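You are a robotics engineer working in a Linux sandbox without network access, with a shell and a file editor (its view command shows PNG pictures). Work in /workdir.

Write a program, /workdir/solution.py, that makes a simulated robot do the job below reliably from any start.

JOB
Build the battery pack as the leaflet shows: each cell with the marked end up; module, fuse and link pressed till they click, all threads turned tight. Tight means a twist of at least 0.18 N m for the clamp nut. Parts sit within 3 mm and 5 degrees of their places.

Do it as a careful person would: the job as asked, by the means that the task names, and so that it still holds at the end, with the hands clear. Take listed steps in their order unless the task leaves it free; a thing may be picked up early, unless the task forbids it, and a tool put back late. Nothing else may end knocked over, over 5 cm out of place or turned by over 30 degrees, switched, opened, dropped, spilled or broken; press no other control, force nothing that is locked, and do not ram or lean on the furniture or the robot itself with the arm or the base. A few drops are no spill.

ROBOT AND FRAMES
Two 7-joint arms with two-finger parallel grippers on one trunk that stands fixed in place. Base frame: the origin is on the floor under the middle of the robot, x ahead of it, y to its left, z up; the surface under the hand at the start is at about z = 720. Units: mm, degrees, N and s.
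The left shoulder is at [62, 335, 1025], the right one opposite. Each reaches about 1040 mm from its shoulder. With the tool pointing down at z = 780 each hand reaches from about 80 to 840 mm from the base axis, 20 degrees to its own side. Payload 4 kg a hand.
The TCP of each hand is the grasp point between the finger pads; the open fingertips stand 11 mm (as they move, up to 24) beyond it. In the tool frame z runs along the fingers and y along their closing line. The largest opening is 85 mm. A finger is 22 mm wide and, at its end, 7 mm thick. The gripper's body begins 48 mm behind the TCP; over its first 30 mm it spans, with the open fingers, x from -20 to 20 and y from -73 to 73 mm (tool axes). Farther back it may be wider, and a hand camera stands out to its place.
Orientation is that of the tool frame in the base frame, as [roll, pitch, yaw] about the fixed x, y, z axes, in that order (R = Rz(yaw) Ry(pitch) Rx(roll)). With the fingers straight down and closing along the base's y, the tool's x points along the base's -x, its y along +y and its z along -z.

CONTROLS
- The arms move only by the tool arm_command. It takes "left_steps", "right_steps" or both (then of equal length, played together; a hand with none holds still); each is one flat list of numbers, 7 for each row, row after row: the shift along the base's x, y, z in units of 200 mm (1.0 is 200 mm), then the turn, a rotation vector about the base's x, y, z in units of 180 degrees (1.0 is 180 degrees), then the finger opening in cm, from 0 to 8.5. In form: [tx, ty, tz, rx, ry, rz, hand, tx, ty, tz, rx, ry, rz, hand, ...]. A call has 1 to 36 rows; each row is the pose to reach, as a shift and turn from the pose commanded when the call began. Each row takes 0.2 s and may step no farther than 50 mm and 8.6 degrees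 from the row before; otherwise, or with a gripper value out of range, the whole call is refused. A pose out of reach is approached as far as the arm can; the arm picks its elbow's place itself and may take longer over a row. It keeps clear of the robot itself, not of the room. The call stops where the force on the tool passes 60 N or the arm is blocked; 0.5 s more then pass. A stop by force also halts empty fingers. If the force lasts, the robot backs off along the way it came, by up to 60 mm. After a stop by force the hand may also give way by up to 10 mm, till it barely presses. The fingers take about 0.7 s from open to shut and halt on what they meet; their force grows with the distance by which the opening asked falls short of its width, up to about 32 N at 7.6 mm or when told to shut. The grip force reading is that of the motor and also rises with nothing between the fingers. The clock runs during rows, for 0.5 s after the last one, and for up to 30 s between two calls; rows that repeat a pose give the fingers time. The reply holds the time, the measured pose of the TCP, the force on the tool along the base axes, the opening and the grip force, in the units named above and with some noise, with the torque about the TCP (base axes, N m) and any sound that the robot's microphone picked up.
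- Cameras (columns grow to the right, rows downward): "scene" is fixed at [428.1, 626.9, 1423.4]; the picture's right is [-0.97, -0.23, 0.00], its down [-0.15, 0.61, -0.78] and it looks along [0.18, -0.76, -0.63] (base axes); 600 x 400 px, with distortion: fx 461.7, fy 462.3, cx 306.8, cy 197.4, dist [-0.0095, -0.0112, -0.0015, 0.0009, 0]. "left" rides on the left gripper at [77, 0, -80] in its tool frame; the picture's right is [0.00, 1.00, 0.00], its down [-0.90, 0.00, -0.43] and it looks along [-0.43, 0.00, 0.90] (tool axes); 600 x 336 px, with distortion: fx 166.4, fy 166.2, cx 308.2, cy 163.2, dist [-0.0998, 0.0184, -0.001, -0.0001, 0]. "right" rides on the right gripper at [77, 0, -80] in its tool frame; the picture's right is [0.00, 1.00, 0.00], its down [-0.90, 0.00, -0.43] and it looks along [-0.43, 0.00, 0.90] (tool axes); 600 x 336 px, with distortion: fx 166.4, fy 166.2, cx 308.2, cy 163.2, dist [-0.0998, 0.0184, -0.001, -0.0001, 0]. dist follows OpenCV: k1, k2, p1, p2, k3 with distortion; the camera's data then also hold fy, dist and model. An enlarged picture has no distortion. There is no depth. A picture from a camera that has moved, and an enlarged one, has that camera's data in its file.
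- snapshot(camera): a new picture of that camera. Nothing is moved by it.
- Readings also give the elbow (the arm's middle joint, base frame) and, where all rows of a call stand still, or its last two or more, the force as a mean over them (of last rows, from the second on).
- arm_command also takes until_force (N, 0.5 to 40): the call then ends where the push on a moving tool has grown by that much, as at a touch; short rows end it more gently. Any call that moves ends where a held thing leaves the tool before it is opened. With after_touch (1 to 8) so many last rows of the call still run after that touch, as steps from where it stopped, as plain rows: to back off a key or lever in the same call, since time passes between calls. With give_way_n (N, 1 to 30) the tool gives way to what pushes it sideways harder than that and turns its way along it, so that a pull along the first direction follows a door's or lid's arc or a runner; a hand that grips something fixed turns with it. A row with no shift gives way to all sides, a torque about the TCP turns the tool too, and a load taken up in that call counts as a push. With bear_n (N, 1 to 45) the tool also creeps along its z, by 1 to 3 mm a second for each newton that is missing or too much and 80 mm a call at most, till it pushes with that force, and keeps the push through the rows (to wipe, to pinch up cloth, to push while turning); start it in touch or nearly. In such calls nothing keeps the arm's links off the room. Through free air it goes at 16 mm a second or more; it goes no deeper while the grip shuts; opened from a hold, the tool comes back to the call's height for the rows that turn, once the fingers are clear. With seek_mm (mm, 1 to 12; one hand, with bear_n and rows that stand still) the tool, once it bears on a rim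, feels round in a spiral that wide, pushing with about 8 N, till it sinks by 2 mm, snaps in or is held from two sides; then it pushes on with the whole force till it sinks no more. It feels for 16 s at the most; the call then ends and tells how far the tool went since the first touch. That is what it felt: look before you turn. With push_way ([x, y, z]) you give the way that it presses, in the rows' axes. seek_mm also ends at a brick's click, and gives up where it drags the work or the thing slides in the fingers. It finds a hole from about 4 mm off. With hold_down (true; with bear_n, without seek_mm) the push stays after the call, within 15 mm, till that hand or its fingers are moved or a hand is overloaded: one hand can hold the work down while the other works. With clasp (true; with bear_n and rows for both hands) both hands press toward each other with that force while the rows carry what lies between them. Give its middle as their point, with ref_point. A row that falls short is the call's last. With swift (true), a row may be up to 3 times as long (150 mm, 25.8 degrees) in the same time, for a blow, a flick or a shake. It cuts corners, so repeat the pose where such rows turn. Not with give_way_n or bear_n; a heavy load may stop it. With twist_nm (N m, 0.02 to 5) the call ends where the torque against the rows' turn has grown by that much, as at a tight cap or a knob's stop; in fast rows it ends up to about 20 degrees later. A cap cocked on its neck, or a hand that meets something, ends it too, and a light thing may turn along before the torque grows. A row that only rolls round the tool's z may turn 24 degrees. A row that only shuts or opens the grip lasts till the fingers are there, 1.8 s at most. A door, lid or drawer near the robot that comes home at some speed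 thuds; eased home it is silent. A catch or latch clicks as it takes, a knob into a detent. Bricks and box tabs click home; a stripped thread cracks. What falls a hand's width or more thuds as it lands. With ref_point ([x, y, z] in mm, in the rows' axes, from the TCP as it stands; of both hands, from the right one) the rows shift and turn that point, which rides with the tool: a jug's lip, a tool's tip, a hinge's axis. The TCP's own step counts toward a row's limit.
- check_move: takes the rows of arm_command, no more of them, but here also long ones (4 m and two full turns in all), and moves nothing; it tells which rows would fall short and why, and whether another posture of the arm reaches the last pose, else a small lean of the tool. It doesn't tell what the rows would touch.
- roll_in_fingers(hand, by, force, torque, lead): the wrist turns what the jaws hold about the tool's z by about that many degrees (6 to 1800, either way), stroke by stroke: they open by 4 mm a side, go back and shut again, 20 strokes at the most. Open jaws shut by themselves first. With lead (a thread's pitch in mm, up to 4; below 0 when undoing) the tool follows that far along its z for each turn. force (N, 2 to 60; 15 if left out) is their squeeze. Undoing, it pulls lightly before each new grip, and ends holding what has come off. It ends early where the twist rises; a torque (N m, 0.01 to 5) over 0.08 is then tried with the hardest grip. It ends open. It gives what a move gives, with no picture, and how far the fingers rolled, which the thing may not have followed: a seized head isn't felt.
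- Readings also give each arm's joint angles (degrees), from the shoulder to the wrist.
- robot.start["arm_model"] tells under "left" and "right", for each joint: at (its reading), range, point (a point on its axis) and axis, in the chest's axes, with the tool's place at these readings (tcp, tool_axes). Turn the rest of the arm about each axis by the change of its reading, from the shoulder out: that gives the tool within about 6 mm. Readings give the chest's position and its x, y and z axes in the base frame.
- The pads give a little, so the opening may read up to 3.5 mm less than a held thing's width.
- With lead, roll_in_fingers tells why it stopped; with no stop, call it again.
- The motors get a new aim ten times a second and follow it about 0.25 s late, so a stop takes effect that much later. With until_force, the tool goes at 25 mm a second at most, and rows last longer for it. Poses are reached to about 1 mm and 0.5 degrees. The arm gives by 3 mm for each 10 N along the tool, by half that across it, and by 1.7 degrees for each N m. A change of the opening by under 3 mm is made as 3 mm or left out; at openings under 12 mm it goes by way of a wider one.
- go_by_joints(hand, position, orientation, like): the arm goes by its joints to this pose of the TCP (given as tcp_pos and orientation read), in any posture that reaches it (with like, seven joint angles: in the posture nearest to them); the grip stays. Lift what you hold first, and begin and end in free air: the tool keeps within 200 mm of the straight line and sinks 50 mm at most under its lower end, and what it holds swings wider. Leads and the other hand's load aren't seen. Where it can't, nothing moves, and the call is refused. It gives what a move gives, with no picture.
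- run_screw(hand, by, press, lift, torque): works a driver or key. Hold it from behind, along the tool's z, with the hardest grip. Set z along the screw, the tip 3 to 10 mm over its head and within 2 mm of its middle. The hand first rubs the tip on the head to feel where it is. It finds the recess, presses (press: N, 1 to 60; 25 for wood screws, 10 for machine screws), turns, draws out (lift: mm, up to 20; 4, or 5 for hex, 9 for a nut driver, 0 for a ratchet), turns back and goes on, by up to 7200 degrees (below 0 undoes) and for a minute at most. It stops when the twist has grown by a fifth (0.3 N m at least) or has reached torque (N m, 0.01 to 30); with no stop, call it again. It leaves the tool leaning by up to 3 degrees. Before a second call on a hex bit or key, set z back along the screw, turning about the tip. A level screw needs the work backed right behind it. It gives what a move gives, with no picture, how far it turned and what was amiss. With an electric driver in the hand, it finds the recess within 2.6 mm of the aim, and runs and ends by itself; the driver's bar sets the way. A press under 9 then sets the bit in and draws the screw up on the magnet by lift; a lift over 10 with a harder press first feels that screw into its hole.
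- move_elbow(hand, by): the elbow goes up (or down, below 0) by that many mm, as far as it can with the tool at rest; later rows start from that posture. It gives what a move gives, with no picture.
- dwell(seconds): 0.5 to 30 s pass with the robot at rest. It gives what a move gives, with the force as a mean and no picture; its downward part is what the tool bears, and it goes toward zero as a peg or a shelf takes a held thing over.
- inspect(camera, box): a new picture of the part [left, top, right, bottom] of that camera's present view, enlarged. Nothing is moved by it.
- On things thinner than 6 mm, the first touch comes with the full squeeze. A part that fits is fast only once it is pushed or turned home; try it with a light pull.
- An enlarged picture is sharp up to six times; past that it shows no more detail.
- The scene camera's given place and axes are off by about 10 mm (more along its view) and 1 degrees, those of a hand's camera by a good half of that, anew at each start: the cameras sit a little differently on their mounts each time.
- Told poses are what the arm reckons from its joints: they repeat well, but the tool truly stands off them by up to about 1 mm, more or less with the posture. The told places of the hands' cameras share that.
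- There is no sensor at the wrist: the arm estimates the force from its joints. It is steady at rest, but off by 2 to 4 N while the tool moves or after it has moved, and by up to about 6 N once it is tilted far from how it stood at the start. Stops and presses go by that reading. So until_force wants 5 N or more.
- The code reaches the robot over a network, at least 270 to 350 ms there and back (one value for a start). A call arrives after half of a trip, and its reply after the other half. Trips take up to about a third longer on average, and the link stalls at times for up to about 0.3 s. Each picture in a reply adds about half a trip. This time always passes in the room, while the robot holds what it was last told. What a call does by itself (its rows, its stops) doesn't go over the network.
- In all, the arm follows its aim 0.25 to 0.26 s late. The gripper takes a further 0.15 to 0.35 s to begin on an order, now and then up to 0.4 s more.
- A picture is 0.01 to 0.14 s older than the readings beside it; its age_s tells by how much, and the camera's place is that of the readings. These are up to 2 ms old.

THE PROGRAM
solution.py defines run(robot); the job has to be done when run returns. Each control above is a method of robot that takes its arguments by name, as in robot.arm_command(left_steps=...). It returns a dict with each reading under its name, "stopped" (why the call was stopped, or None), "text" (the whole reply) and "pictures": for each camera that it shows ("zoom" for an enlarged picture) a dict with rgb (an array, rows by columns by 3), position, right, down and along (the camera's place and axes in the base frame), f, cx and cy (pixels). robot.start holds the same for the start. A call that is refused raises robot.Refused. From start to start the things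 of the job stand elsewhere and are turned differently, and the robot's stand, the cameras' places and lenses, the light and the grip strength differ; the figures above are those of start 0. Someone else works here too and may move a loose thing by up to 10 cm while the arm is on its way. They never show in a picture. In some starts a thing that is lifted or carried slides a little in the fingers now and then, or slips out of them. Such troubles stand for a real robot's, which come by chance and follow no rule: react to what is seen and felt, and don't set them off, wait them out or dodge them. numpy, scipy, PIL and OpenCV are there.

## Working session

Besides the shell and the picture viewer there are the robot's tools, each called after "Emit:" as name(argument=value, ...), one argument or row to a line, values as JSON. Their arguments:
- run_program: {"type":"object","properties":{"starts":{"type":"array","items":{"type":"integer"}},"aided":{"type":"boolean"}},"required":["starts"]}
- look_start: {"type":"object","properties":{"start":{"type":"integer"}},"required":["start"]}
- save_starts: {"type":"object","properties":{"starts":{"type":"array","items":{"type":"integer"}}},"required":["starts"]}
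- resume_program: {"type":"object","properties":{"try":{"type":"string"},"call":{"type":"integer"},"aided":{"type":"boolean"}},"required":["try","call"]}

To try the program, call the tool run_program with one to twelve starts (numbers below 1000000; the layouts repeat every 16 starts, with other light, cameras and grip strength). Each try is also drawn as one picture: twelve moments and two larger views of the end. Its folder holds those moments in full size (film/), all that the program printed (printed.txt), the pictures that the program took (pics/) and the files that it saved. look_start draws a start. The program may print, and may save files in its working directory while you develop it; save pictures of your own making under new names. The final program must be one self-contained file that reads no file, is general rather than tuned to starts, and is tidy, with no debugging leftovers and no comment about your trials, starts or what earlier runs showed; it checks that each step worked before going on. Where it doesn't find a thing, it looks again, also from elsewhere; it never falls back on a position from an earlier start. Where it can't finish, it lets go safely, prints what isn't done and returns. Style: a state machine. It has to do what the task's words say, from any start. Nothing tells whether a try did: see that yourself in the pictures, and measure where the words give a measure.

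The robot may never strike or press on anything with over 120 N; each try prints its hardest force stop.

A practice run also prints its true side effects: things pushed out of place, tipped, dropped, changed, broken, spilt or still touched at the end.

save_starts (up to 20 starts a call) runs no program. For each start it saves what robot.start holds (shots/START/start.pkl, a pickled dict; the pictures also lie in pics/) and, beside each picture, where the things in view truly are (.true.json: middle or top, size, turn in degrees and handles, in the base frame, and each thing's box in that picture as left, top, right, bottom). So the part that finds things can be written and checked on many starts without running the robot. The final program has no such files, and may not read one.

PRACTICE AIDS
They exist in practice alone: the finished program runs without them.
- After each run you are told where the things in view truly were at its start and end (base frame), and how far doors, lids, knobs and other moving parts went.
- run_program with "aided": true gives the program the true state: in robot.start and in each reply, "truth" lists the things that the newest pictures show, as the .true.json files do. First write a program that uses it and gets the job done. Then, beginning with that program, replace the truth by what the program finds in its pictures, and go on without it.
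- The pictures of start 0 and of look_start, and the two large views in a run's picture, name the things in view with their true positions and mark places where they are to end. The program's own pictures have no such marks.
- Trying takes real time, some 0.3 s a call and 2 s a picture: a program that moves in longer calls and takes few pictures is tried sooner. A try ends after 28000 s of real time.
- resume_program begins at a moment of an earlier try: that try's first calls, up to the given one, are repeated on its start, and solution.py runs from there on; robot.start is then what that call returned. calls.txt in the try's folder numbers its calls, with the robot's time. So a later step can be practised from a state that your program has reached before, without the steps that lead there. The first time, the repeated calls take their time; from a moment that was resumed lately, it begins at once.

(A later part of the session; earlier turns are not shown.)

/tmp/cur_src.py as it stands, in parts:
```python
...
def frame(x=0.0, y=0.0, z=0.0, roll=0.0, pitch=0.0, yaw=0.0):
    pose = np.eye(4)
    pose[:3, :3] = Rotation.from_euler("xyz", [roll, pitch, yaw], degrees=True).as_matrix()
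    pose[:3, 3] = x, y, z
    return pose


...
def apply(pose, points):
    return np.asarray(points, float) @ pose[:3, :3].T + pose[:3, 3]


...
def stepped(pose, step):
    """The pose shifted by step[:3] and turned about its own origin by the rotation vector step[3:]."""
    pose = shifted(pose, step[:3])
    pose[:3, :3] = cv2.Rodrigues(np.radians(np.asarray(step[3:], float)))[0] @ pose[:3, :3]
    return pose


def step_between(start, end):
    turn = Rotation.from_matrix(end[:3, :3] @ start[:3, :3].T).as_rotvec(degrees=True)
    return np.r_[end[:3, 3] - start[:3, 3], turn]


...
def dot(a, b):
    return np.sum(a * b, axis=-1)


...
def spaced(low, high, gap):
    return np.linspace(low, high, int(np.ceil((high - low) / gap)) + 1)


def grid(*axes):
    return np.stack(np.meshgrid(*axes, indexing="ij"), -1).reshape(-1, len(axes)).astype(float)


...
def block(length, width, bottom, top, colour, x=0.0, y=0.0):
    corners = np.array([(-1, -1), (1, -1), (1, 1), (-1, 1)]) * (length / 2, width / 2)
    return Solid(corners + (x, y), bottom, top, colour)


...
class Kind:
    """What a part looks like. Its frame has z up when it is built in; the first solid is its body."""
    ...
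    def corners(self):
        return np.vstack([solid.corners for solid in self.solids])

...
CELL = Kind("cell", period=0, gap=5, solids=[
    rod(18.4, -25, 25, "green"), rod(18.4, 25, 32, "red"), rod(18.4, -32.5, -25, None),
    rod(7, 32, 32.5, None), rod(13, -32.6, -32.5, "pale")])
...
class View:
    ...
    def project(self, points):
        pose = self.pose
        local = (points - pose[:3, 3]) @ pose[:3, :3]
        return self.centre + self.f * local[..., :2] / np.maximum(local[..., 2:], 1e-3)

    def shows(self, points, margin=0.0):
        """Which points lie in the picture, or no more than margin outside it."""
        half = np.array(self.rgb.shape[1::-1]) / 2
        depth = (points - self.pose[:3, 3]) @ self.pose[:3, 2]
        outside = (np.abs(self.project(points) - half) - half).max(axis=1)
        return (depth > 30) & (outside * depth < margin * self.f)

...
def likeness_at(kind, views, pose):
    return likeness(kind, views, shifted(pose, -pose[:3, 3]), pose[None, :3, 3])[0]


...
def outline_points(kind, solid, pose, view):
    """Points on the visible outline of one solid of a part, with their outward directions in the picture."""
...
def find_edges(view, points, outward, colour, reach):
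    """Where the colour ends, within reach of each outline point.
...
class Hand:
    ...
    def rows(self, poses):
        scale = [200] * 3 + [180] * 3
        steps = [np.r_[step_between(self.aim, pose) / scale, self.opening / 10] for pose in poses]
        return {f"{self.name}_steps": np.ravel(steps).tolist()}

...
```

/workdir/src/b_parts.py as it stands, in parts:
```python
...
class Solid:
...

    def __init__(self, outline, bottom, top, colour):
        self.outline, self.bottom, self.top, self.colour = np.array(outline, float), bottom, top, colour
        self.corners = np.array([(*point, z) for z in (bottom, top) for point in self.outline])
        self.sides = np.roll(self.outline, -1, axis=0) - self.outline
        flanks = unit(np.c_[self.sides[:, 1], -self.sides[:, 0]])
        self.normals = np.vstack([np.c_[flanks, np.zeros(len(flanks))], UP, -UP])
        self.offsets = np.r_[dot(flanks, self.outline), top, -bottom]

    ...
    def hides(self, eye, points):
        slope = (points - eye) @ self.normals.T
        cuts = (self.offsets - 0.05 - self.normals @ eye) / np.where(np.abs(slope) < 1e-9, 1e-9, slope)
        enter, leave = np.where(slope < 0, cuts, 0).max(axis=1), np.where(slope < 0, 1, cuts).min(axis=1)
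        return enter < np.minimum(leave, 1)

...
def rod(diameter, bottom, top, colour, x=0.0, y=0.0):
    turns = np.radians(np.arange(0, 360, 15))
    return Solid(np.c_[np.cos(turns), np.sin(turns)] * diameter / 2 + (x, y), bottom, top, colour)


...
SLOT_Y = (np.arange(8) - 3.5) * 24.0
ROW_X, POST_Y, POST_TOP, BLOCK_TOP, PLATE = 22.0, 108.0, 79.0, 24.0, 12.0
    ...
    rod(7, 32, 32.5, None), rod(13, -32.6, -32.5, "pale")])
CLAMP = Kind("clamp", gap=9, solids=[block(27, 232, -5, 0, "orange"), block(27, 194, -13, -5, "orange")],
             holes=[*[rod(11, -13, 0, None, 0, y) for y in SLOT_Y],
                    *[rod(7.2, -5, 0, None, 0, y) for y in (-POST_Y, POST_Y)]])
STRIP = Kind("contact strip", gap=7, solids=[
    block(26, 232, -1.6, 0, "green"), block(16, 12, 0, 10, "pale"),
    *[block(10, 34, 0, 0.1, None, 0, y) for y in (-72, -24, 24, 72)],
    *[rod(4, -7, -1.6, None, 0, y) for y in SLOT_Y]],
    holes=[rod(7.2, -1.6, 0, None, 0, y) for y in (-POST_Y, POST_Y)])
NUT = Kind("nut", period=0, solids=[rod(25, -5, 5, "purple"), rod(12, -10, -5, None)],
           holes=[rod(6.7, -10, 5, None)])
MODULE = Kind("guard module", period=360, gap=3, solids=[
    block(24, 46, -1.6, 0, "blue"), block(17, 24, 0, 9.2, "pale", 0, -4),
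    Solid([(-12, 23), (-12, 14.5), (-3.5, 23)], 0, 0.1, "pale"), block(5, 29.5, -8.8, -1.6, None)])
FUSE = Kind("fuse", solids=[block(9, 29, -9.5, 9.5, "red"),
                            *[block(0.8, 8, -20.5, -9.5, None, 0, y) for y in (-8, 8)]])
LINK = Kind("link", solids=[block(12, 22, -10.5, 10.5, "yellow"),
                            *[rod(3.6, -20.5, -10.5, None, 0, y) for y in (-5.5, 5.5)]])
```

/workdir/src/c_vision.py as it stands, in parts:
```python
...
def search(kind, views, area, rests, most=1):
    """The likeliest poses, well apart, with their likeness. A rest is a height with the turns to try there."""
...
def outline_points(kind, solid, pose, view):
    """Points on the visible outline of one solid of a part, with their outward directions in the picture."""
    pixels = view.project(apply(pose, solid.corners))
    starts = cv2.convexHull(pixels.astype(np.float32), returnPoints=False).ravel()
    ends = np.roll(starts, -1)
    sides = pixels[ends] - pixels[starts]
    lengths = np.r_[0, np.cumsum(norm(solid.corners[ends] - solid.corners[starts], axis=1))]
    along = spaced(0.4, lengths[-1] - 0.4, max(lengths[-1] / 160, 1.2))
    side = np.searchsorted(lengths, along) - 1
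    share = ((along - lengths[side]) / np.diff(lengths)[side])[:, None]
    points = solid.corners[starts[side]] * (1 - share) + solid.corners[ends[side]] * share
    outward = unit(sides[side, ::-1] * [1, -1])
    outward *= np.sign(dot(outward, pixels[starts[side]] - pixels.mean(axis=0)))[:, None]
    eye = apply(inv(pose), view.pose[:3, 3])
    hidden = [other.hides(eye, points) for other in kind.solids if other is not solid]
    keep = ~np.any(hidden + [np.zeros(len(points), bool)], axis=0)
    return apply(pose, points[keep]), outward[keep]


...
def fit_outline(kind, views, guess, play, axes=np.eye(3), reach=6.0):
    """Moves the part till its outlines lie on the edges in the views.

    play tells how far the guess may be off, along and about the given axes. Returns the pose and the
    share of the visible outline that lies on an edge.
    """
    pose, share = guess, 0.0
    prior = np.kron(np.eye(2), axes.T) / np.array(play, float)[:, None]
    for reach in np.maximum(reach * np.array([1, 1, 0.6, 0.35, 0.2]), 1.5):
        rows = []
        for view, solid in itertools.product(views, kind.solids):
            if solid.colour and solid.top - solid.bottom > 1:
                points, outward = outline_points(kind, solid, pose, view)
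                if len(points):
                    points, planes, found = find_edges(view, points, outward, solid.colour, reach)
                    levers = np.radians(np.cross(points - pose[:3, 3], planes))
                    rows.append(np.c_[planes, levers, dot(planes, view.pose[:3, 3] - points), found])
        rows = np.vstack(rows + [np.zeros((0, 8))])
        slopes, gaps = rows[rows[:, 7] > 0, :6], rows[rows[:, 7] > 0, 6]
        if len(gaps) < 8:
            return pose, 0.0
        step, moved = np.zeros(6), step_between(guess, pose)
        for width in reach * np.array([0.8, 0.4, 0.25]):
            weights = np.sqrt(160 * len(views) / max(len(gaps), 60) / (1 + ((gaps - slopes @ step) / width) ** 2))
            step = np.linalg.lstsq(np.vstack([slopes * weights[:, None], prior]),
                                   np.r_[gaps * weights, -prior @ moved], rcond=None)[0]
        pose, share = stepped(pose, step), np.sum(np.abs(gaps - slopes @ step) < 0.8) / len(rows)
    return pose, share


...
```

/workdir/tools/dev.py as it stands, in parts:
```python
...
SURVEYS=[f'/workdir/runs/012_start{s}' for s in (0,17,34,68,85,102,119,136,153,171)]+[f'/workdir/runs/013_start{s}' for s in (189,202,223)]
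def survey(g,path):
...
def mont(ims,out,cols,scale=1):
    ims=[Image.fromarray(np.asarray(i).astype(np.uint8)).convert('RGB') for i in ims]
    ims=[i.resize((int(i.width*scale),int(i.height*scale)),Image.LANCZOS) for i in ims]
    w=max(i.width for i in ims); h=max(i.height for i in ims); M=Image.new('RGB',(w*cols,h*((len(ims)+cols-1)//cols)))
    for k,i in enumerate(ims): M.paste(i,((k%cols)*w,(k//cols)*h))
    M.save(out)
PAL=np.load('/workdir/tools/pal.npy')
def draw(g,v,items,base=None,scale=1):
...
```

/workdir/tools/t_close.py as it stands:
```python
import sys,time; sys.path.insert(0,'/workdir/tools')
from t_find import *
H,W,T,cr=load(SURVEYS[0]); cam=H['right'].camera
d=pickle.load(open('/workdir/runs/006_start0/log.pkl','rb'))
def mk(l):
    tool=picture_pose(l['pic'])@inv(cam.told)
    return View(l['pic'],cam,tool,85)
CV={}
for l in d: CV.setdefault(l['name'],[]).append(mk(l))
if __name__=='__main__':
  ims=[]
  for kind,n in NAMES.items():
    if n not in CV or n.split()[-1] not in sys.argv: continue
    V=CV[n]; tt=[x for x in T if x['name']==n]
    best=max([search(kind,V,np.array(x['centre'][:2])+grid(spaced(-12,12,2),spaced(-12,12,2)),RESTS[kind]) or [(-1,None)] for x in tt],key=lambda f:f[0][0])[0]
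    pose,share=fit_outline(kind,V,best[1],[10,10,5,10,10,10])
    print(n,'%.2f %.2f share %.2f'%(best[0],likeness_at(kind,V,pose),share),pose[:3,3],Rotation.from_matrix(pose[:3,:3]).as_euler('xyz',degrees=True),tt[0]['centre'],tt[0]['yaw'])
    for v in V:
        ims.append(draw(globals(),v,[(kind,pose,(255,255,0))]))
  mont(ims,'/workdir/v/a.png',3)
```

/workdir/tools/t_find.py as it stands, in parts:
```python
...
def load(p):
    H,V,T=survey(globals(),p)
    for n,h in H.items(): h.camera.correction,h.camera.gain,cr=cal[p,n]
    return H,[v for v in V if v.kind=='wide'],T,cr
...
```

View /workdir/v/a.png

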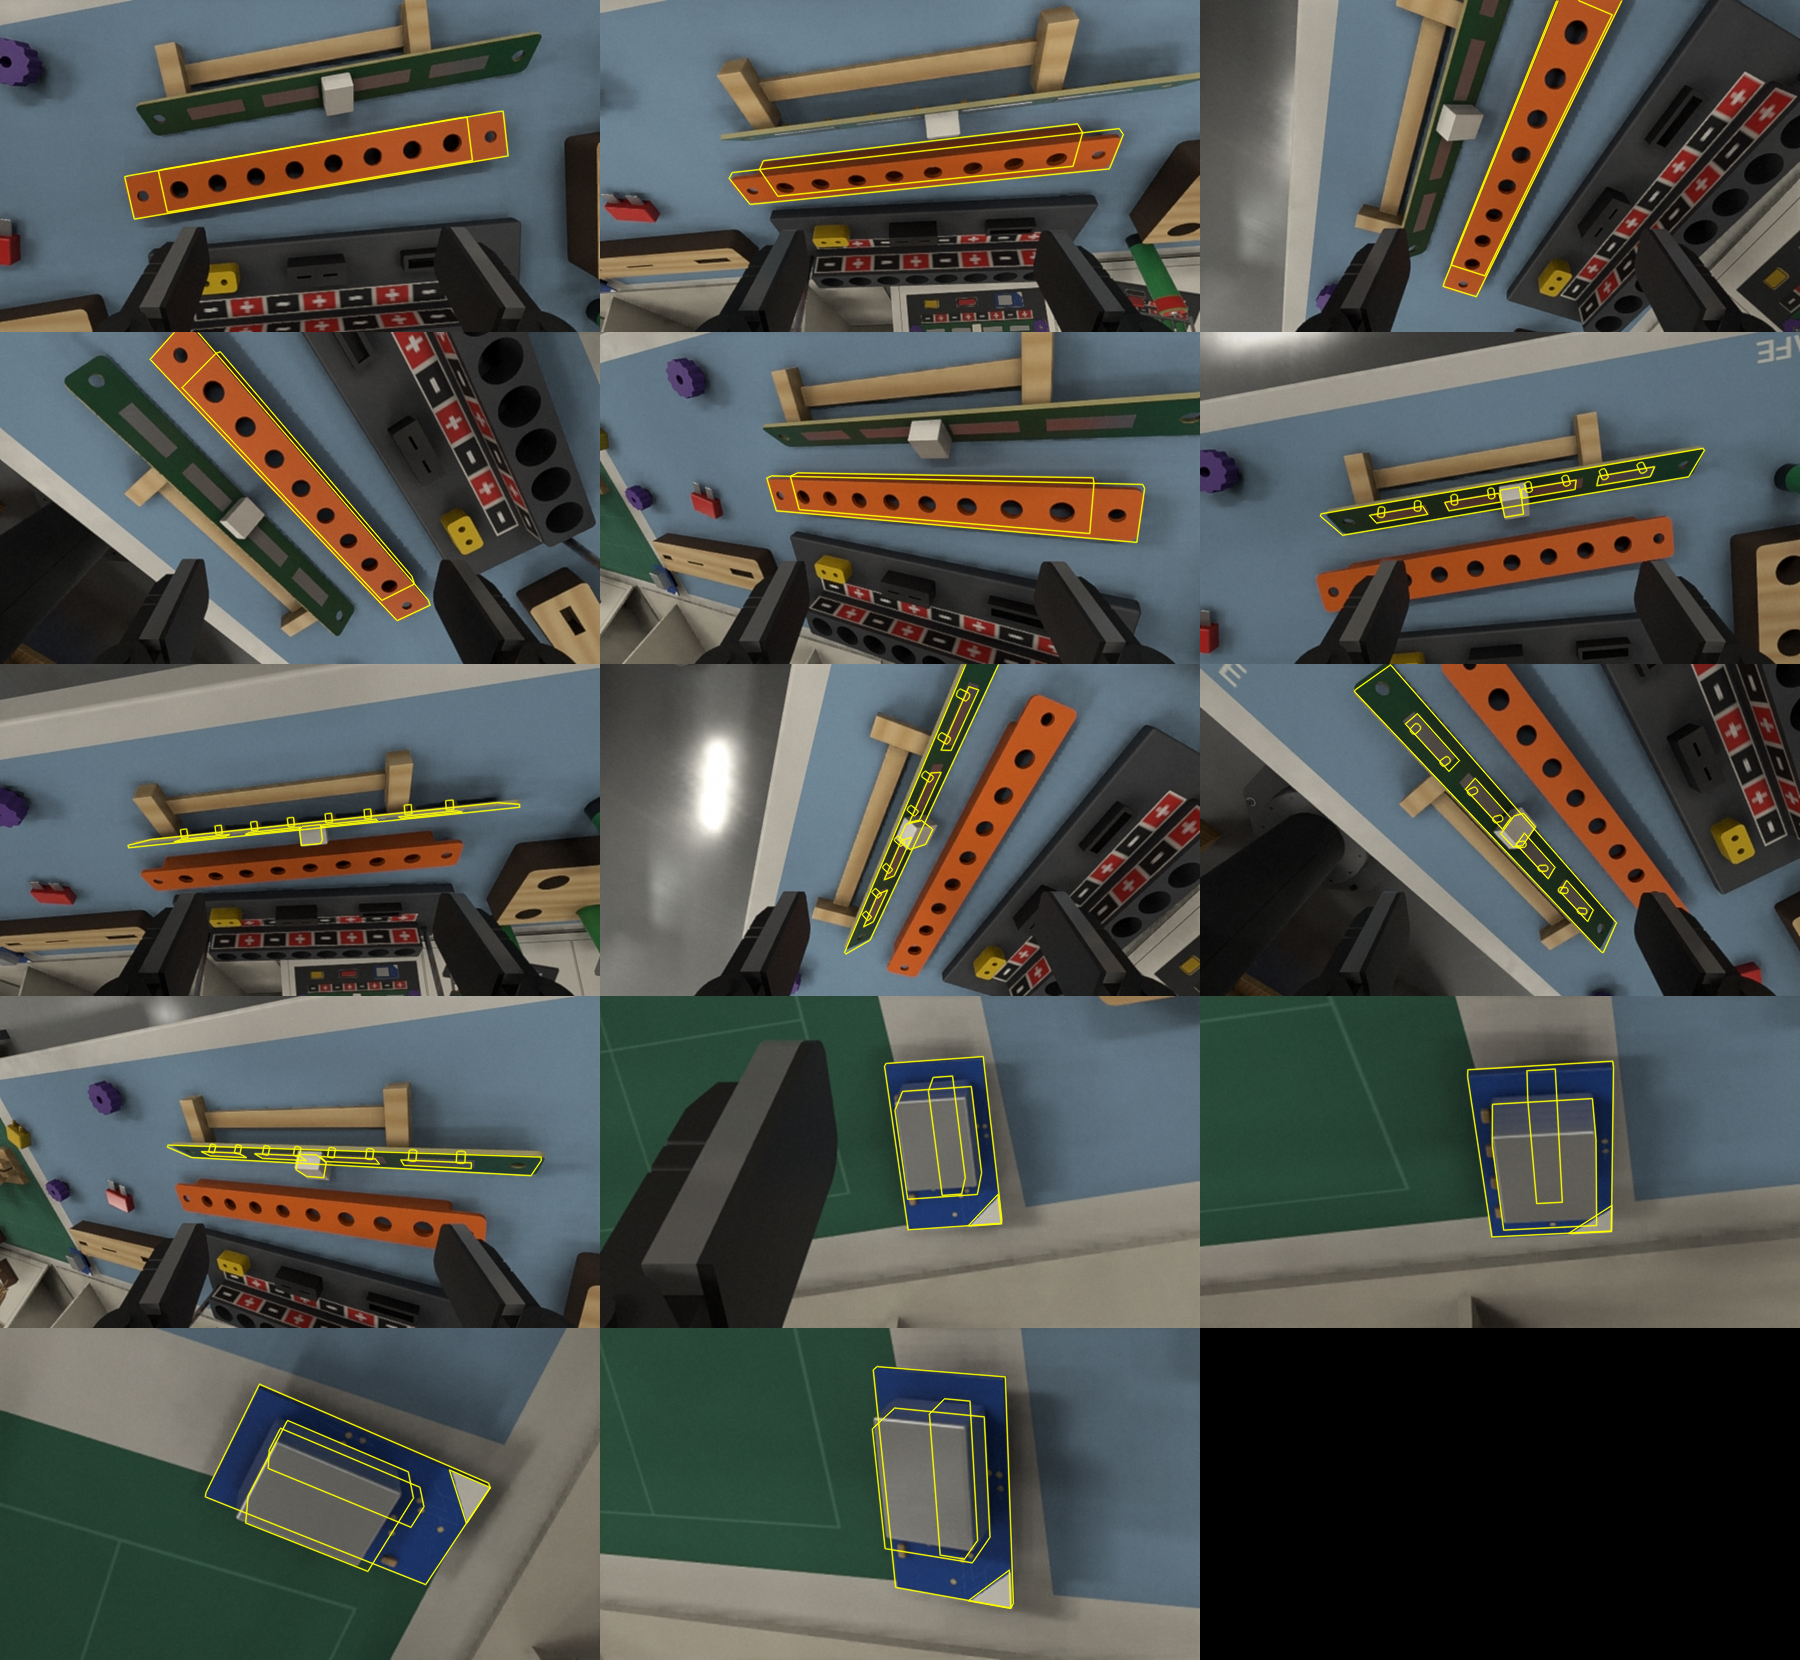

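```bash
cd /workdir; cat > tools/t_dims.py <<'E'
import sys; sys.path.insert(0,'/workdir/tools')
from t_close import *
np.set_printoptions(precision=2)
def fit_dims(make,p0,V,pose,play,iters=8):
    p=np.array(p0,float); g=pose
    for it in range(iters):
        k=make(*p); rows=[]
        dk=[make(*(p+0.1*e)) for e in np.eye(len(p))]
        for v in V:
            for si,s in enumerate(k.solids):
                if not(s.colour and s.top-s.bottom>1): continue
                pts,out=outline_points(k,s,pose,v)
                if not len(pts): continue
                pts,planes,found=find_edges(v,pts,out,s.colour,3 if it<3 else 1.5)
                pts,planes=pts[found],planes[found]
                if not len(pts): continue
                loc=apply(inv(pose),pts); lo,hi=s.corners.min(0),s.corners.max(0); u=(loc-lo)/(hi-lo)
                J=[dot(planes,apply(pose,d.solids[si].corners.min(0)+u*np.ptp(d.solids[si].corners,axis=0))-pts)/0.1 for d in dk]
                rows.append(np.c_[planes,np.radians(np.cross(pts-pose[:3,3],planes)),np.array(J).T,dot(planes,v.pose[:3,3]-pts)])
        R=np.vstack(rows); A,b=R[:,:-1],R[:,-1]; st=np.zeros(A.shape[1])
        pr=np.diag(np.r_[1/np.array(play,float),np.full(len(p),0.3)]); cur=np.r_[step_between(g,pose),p-p0]
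        for w in (1,0.5,0.3):
            W_=1/np.sqrt(1+((b-A@st)/w)**2)
            st=np.linalg.lstsq(np.vstack([A*W_[:,None],pr]),np.r_[b*W_,-pr@cur],rcond=None)[0]
        pose=stepped(pose,st[:6]); p+=st[6:]
    print('dims',p,'pose',pose[:3,3],Rotation.from_matrix(pose[:3,:3]).as_euler('xyz',degrees=True),'med',np.median(np.abs(b-A@st)).round(2))
    return make(*p),pose
def crop(v,pose,kind,pts,sc=3,size=(600,330)):
    im=draw(globals(),v,[(kind,pose,(255,255,0))],scale=sc); c=(v.project(apply(pose,pts))*sc).astype(int)
    x=np.clip(c[0]-size[0]//2,0,im.shape[1]-size[0]); y=np.clip(c[1]-size[1]//2,0,im.shape[0]-size[1]); return im[y:y+size[1],x:x+size[0]]
if __name__=='__main__':
    V=CV['cell clamp']
    k,pose=fit_dims(lambda W,L,t,W2,L2,h:Kind('',[block(W,L,-t,0,'orange'),block(W2,L2,-h,-t,'orange')]),[27,232,5,27,194,13],V+CV['contact strip'],frame(634.6,-99.2,733),[10,10,10,.01,.01,10])
    ims=[crop(V[1],pose,k,[0,-100,0],4),crop(V[1],pose,k,[0,100,0],4),crop(CV['contact strip'][1],pose,k,[0,100,0],5)]
    V=CV['contact strip']
    k,pose=fit_dims(lambda W,L,a,b,h,x:Kind('',[block(W,L,-1.6,0,'green'),block(a,b,0,h,'pale',x)]),[26,232,16,12,10,0],V+CV['cell clamp'],frame(591.9,-81,730.2,0,43),[10]*6)
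    ims+=[crop(v,pose,k,[0,0,0],4) for v in (CV['cell clamp'][0],CV['cell clamp'][3],V[1])]
    V=CV['guard module']
    k,pose=fit_dims(lambda W,L,a,b,h,x,y:Kind('',[block(W,L,-1.6,0,'blue'),block(a,b,0,h,'pale',x,y)]),[24,46,17,24,9.2,1.5,-4],V,frame(774.2,-474.6,727.7,0,0,-95.5),[10,10,10,.01,.01,10])
    ims+=[crop(v,pose,k,[0,0,0],1.5) for v in V[1:]]
    mont(ims,'/workdir/v/a.png',3)
E
python3 tools/t_dims.py
```

```text
dims [ 26.6  231.46  12.63  27.   194.    13.  ] pose [635.12 -99.21 732.  ] [ 0.   -0.   -0.01] med 0.2
dims [ 26.07 231.03  19.99  15.41  11.35  -1.2 ] pose [591.78 -78.92 729.63] [ 0.21 45.7   0.06] med 0.19
dims [23.94 45.88 15.37 22.15  8.78  0.75 -5.07] pose [ 774.1  -474.51  728.  ] [  0.    -0.   -95.39] med 0.07
```

View /workdir/v/a.png

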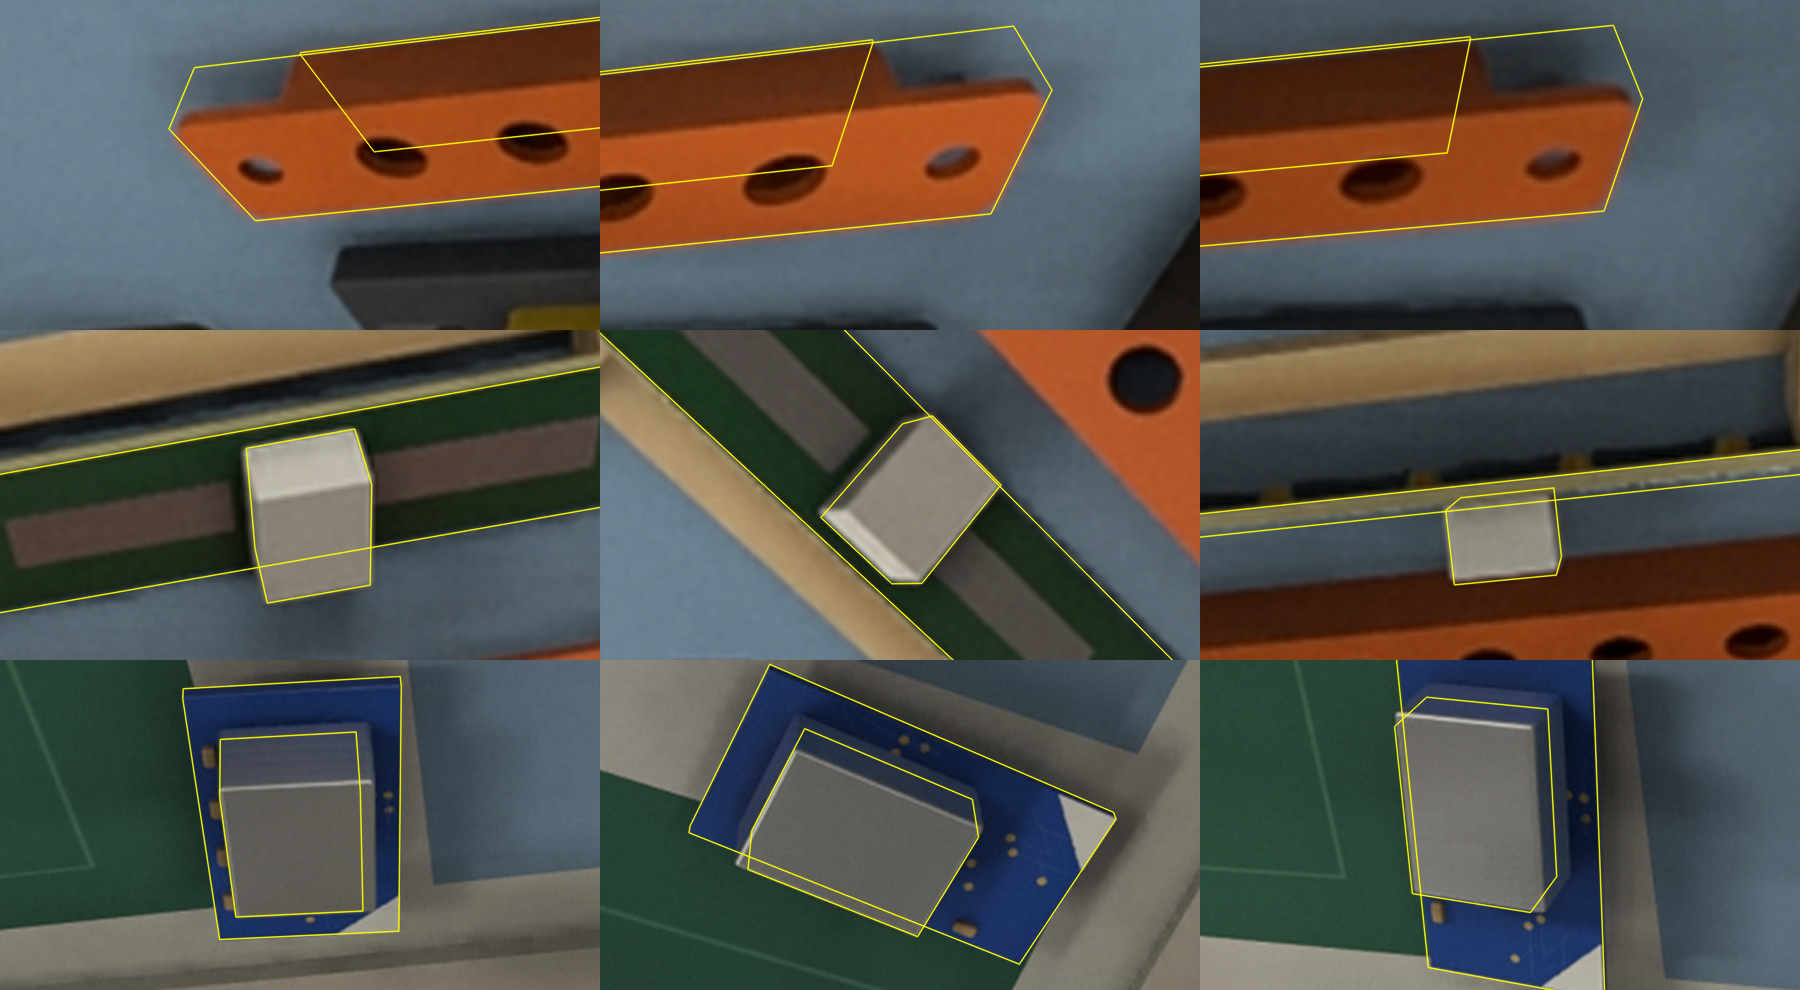

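```bash
cd /workdir; python3 - <<'E'
import re
p='src/b_parts.py'; s=open(p).read()
s=s.replace('''    def __init__(self, outline, bottom, top, colour):
        self.outline, self.bottom, self.top, self.colour = np.array(outline, float), bottom, top, colour
''','''    def __init__(self, outline, bottom, top, colour):
        self.outline, self.bottom, self.top, self.colour = np.array(outline, float), bottom, top, colour
        self.crisp = colour not in (None, "pale")
''')
s=s.replace('''solids=[block(27, 232, -5, 0, "orange"), block(27, 194, -13, -5, "orange")],
             holes=[*[rod(11, -13, 0, None, 0, y) for y in SLOT_Y],
                    *[rod(7.2, -5, 0, None, 0, y) for y in (-POST_Y, POST_Y)]])''','''solids=[block(26.7, 231.6, -3, 0, "orange"), block(26.7, 194, -12.7, -3, "orange")],
             holes=[*[rod(11, -13, 0, None, 0, y) for y in SLOT_Y],
                    *[rod(7.2, -3, 0, None, 0, y) for y in (-POST_Y, POST_Y)]])''')
s=s.replace('''    block(26, 232, -1.6, 0, "green"), block(16, 12, 0, 10, "pale"),''','''    block(25.6, 231.4, -0.1, 0, "green"), block(26, 232, -1.6, -0.1, None), block(20, 15, 0, 11, "pale"),''')
s=s.replace("*[rod(4, -7, -1.6, None, 0, y) for y in SLOT_Y]],","*[rod(6, -6, -1.6, None, 0, y) for y in SLOT_Y]],")
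s=s.replace('''block(24, 46, -1.6, 0, "blue"), block(17, 24, 0, 9.2, "pale", 0, -4),''','''block(24, 46, -1.6, 0, "blue"), block(17, 24, 0, 9.1, None, 0, -4), block(17, 24, 9.1, 9.2, "pale", 0, -4),''')
open(p,'w').write(s)
p='src/c_vision.py'; s=open(p).read()
s=s.replace('''    hidden = [other.hides(eye, points) for other in kind.solids if other is not solid]
''','''    hidden = [other.hides(eye, 2 * points - eye if other.colour == solid.colour else points)
              for other in kind.solids if other is not solid]
''')
s=s.replace("if solid.colour and solid.top - solid.bottom > 1:","if solid.crisp:")
open(p,'w').write(s)
E
sed -i 's/if not(s.colour and s.top-s.bottom>1): continue/if not s.crisp: continue/' tools/t_dims.py
cat > /tmp/a.py <<'E'
import sys; sys.path.insert(0,'/workdir/tools')
from t_dims import *
def start(kind,n):
    V=CV[n]; tt=[x for x in T if x['name']==n]
    best=max([search(kind,V,np.array(x['centre'][:2])+grid(spaced(-12,12,2),spaced(-12,12,2)),RESTS[kind]) or [(-1,None)] for x in tt],key=lambda f:f[0][0])[0]
    return V,fit_outline(kind,V,best[1],[10,10,5,1,1,10])[0]
k,pose=fit_dims(lambda W,L,t,W2,L2,h:Kind('',[block(W,L,-t,0,'orange'),block(W2,L2,-h,-t,'orange')]),[27,232,3,27,194,13],CV['cell clamp']+CV['contact strip'],frame(634.6,-99.2,733),[10,10,10,.01,.01,10])
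k,pose=fit_dims(lambda W,L:Kind('',[block(W,L,-.1,0,'green')]+STRIP.solids[1:3]),[26,232],CV['cell clamp']+CV['contact strip'],frame(591.9,-81,730.2,0,43),[10]*6)
ims=[]
V,pose=start(NUT,'clamp nut')
k,pose=fit_dims(lambda d,h:Kind('',[rod(d,-h/2,h/2,'purple'),rod(12,-10,-5,None)]),[25,10],V,pose,[10,10,10,.01,.01,.01]); ims+=[crop(v,pose,k,[0,0,0],1.2) for v in V[:3]]
V,pose=start(FUSE,'pack fuse')
k,pose=fit_dims(lambda a,b,h:Kind('',[block(a,b,-h/2,h/2,'red')]+FUSE.solids[1:]),[9,29,19],V,pose,[10]*6); ims+=[crop(v,pose,k,[0,0,-5],1.2) for v in V[:3]]
V,pose=start(LINK,'arming link')
k,pose=fit_dims(lambda a,b,h:Kind('',[block(a,b,-h/2,h/2,'yellow')]+LINK.solids[1:]),[12,22,21],V,pose,[10]*6); ims+=[crop(v,pose,k,[0,0,-5],1.2) for v in V[:3]]
mont(ims,'/workdir/v/a.png',3)
E
python3 /tmp/a.py
```

```text
dims [ 26.98 231.62   1.78  25.19 195.35  13.2 ] pose [634.93 -99.21 731.95] [ 0.    0.   -0.03] med 0.18
dims [ 26.47 231.9 ] pose [591.29 -78.75 729.31] [ 0.07 43.51 -0.01] med 0.14
dims [25.61  9.17] pose [ 544.71 -261.55  729.25] [-0.23 -0.17 -0.2 ] med 0.4
dims [ 6.74 28.24 18.34] pose [ 653.79 -317.34  724.4 ] [-170.77   89.63   -8.13] med 0.15
dims [10.48 20.91 21.03] pose [ 581.96 -450.31  725.2 ] [-77.96  88.23 152.19] med 0.15
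```

View /workdir/v/a.png

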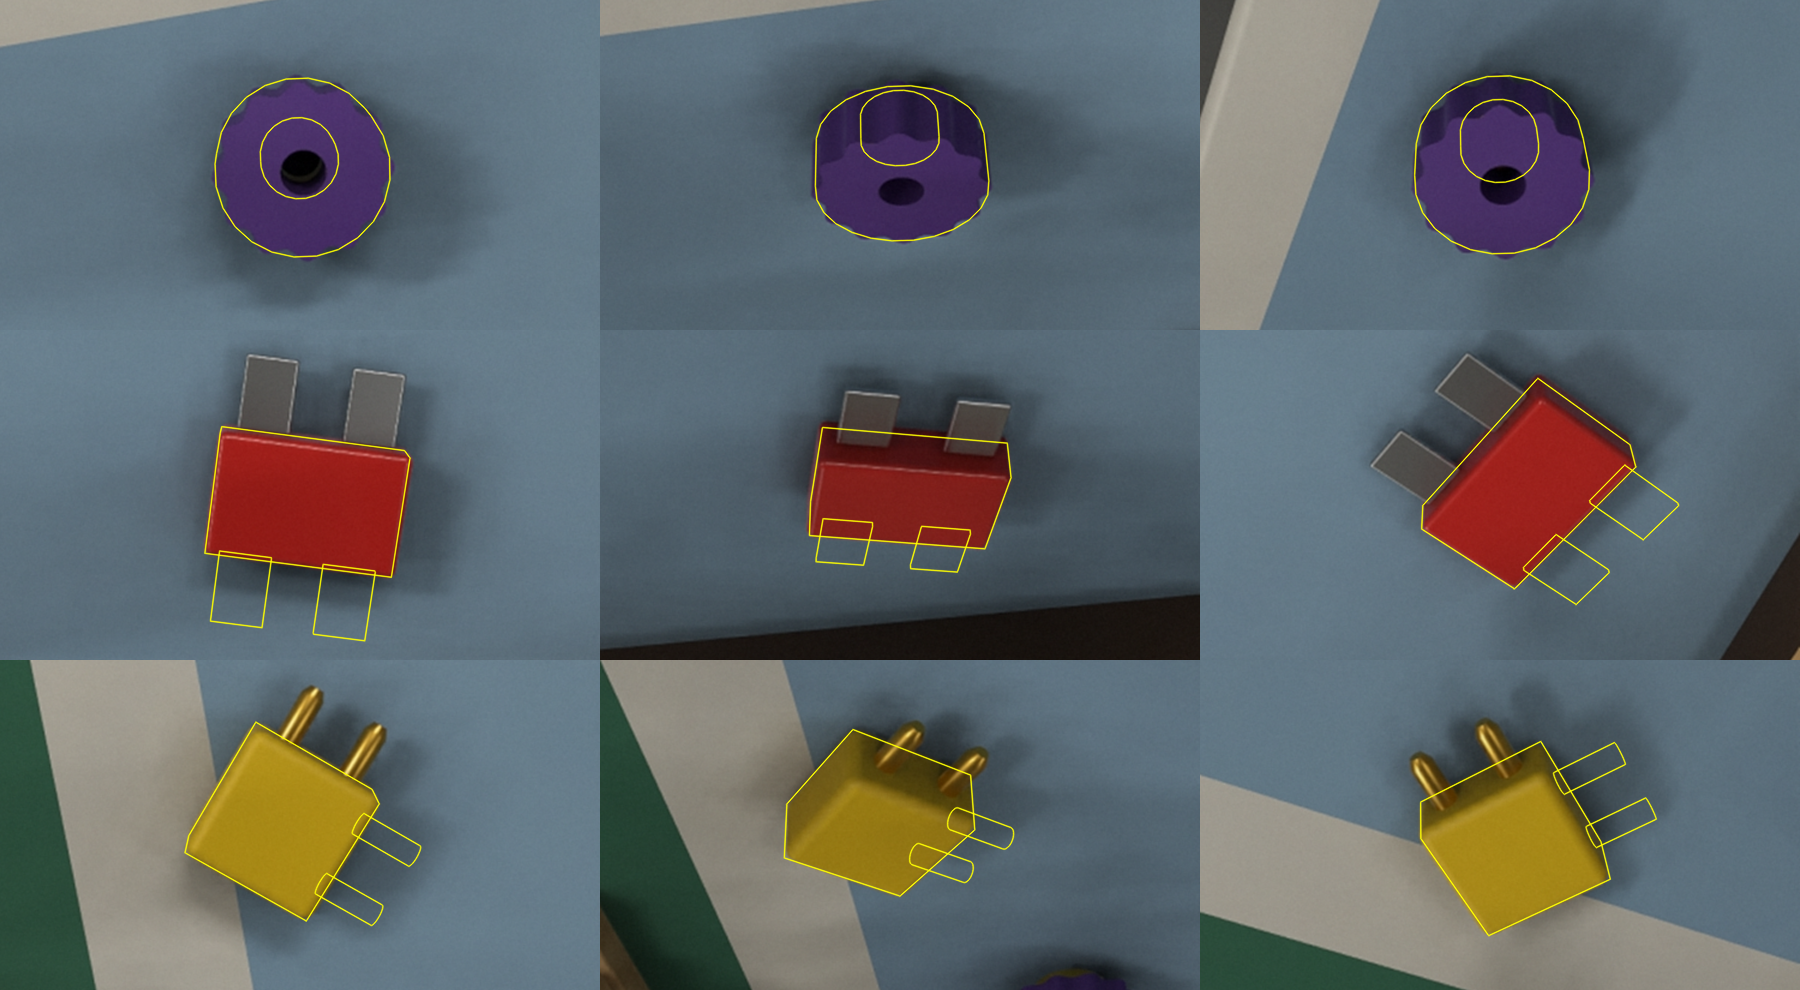

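```bash
cd /workdir; cat > /tmp/a.py <<'E'
import sys; sys.path.insert(0,'/workdir/tools')
from t_find import *
H,W,T,cr=load(SURVEYS[1])
items=[(CELL,frame(x['centre'][0],x['centre'][1],x['foot_top_z'][0]+32.5,pitch=x['tilt']),(255,255,0)) for x in T if x['name']=='pack cell']
for k,p,c in items: print(p[:3,3],p[2,2],'%.2f'%likeness_at(CELL,W,p),' '.join('%.1f'%likeness_at(CELL,[v],p) if v.shows(p[None,:3,3])[0] else ' - ' for v in W))
ims=[]
for i in (0,1,7,8,10,16): ims.append(draw(globals(),W[i],items))
for i in (0,1,7): ims.append(PAL[W[i].colours])
mont(ims,'v/a.png',3)
E
python3 /tmp/a.py
```

```text
[526.  252.  752.5] 1.0 0.50 0.7 0.4  -  0.3  -   -   -  0.4 0.5  -   -   -   -   -  0.6  -   -   - 
[719.  263.  752.5] 1.0 0.59 0.0 0.0  -  0.0  -   -   -  0.4 0.7  -  0.7  -   -   -   -  0.7  -   - 
[494.  183.  752.5] 1.0 0.63 0.8 0.3  -  0.4  -   -   -  0.3 0.7  -   -   -   -   -  0.6 0.7  -   - 
[665.  223.  758.5] -1.0 0.41 0.5 0.3  -  0.4  -   -  0.3 0.2 0.4  -  0.4  -   -   -  0.4 0.4  -   - 
[538.  159.  752.5] 1.0 0.64 0.6 0.6  -  0.3  -   -   -  0.5 0.6  -  0.9  -   -   -  0.7 0.7 0.8  - 
[665.  177.  758.5] -1.0 0.41 0.5 0.4 0.2 0.1  -   -  0.3 0.6 0.4  -  0.3 0.4  -   -  0.4 0.4  -   - 
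[ 542.  -205.   752.5] 1.0 0.69  -   -   -   -   -  0.7 0.7  -   -  0.5 0.7  -  0.7 0.7  -  0.0 0.7 0.6
[715.  158.  752.5] 1.0 0.54 0.6 0.5 0.3 0.3  -   -  0.4 0.5 0.7  -  0.6 0.6 0.7  -  0.5 0.6  -   - 
```

View /workdir/v/a.png

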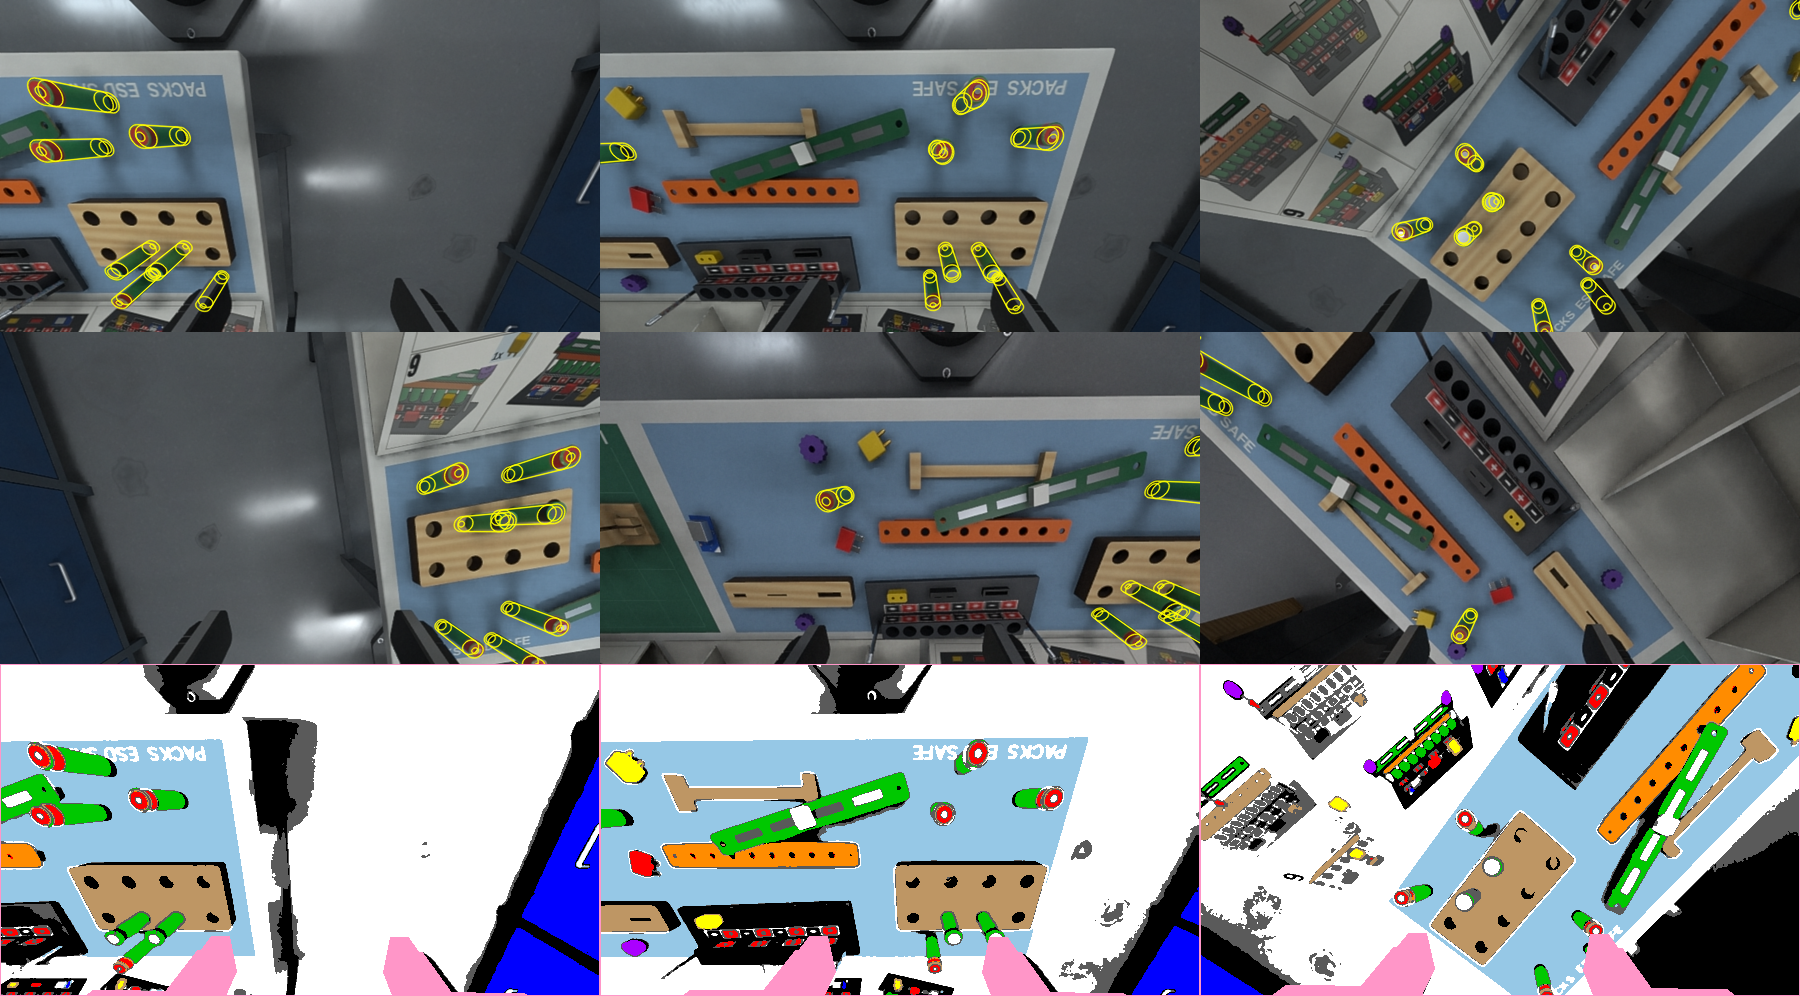

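```bash
cd /workdir
python3 - <<'E'
import json,glob,numpy as np
for s in range(16):
    T={}
    for f in glob.glob(f'shots/{s}/pics/*.true.json'):
        d=json.load(open(f)); d=d if isinstance(d,list) else d.get('things',d)
        for t in d: T[(t['name'],tuple(t['centre']))]=t
    g=lambda n:[t for t in T.values() if t['name']==n]
    c=g('pack cradle')[0]; k=g('cell clamp')[0]; st=g('contact strip')[0]; m=g('guard module')
    f=lambda t:'%s y%d t%d'%([int(x) for x in t['centre']],t['yaw'],t['tilt'])
    print(s,'cr',f(c),'| cl',f(k),'| st',f(st),'| m',f(m[0]) if m else None,[t['tilt'] for n in('pack fuse','arming link','clamp nut') for t in g(n)])
E
```

```text
0 cr [727, -100, 765] y-95 t0 | cl [635, -100, 726] y-90 t0 | st [593, -80, 733] y90 t42 | m [774, -475, 729] y175 t0 [90, 90, 0, 0]
1 cr [697, -71, 765] y-88 t0 | cl [585, -50, 726] y-90 t0 | st [542, 14, 738] y105 t1 | m [587, -384, 729] y176 t0 [90, 90, 0, 0]
2 cr [740, 0, 765] y-90 t0 | cl [650, -5, 726] y-95 t0 | st [547, 7, 738] y-86 t0 | m [628, -338, 729] y-96 t0 [90, 90, 0, 0]
3 cr [667, -118, 765] y-94 t0 | cl [585, -100, 726] y-90 t0 | st [514, -54, 738] y77 t0 | m [517, -296, 729] y-166 t0 [90, 90, 0, 0]
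4 cr [745, -1, 765] y-91 t0 | cl [638, -4, 726] y-89 t0 | st [579, -6, 738] y-111 t1 | m [735, -429, 729] y-82 t0 [90, 90, 0, 0]
5 cr [730, -120, 765] y-92 t0 | cl [635, -100, 726] y-90 t0 | st [594, -105, 738] y79 t1 | m [539, -393, 729] y-80 t0 [90, 90, 0, 0]
6 cr [731, 85, 765] y-89 t0 | cl [635, 100, 726] y-90 t0 | st [569, 113, 734] y-116 t5 | m [616, -57, 729] y38 t0 [90, 90, 0, 0]
7 cr [744, -9, 765] y-94 t0 | cl [659, -32, 726] y-90 t0 | st [570, 32, 739] y-73 t14 | m [622, -197, 729] y3 t0 [90, 90, 0, 0]
8 cr [731, -66, 765] y-94 t0 | cl [635, -50, 726] y-90 t0 | st [544, -245, 728] y-81 t0 | m [771, -323, 729] y-164 t0 [90, 90, 0, 0]
9 cr [690, -20, 765] y-95 t0 | cl [597, 15, 726] y-92 t0 | st [501, -39, 737] y-82 t6 | m [708, -376, 729] y-153 t0 [90, 90, 0, 0]
10 cr [733, 40, 765] y-94 t0 | cl [631, -1, 726] y82 t0 | st [619, -7, 738] y-100 t2 | m [527, -162, 729] y60 t0 [90, 90, 0, 0]
11 cr [685, -115, 765] y-91 t0 | cl [593, -156, 726] y-82 t0 | st [544, -134, 734] y-86 t24 | m [478, -268, 729] y-78 t0 [90, 90, 0, 0]
12 cr [726, -61, 765] y-89 t0 | cl [642, -78, 726] y-92 t0 | st [574, -57, 738] y-100 t0 | m [669, -312, 729] y9 t0 [90, 90, 0, 0]
13 cr [742, 93, 765] y-90 t0 | cl [612, 101, 726] y-95 t0 | st [573, 352, 728] y72 t0 | m [567, 24, 729] y32 t35 [90, 90, 0, 0]
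14 cr [690, 0, 765] y-90 t0 | cl [597, 19, 726] y-94 t0 | st [504, -16, 738] y-89 t0 | m [601, -265, 729] y-34 t0 [90, 90, 0, 0]
15 cr [744, -9, 765] y-90 t0 | cl [635, 0, 726] y-90 t0 | st [603, -76, 736] y112 t15 | m [680, -365, 729] y68 t0 [90, 90, 0, 0]
```

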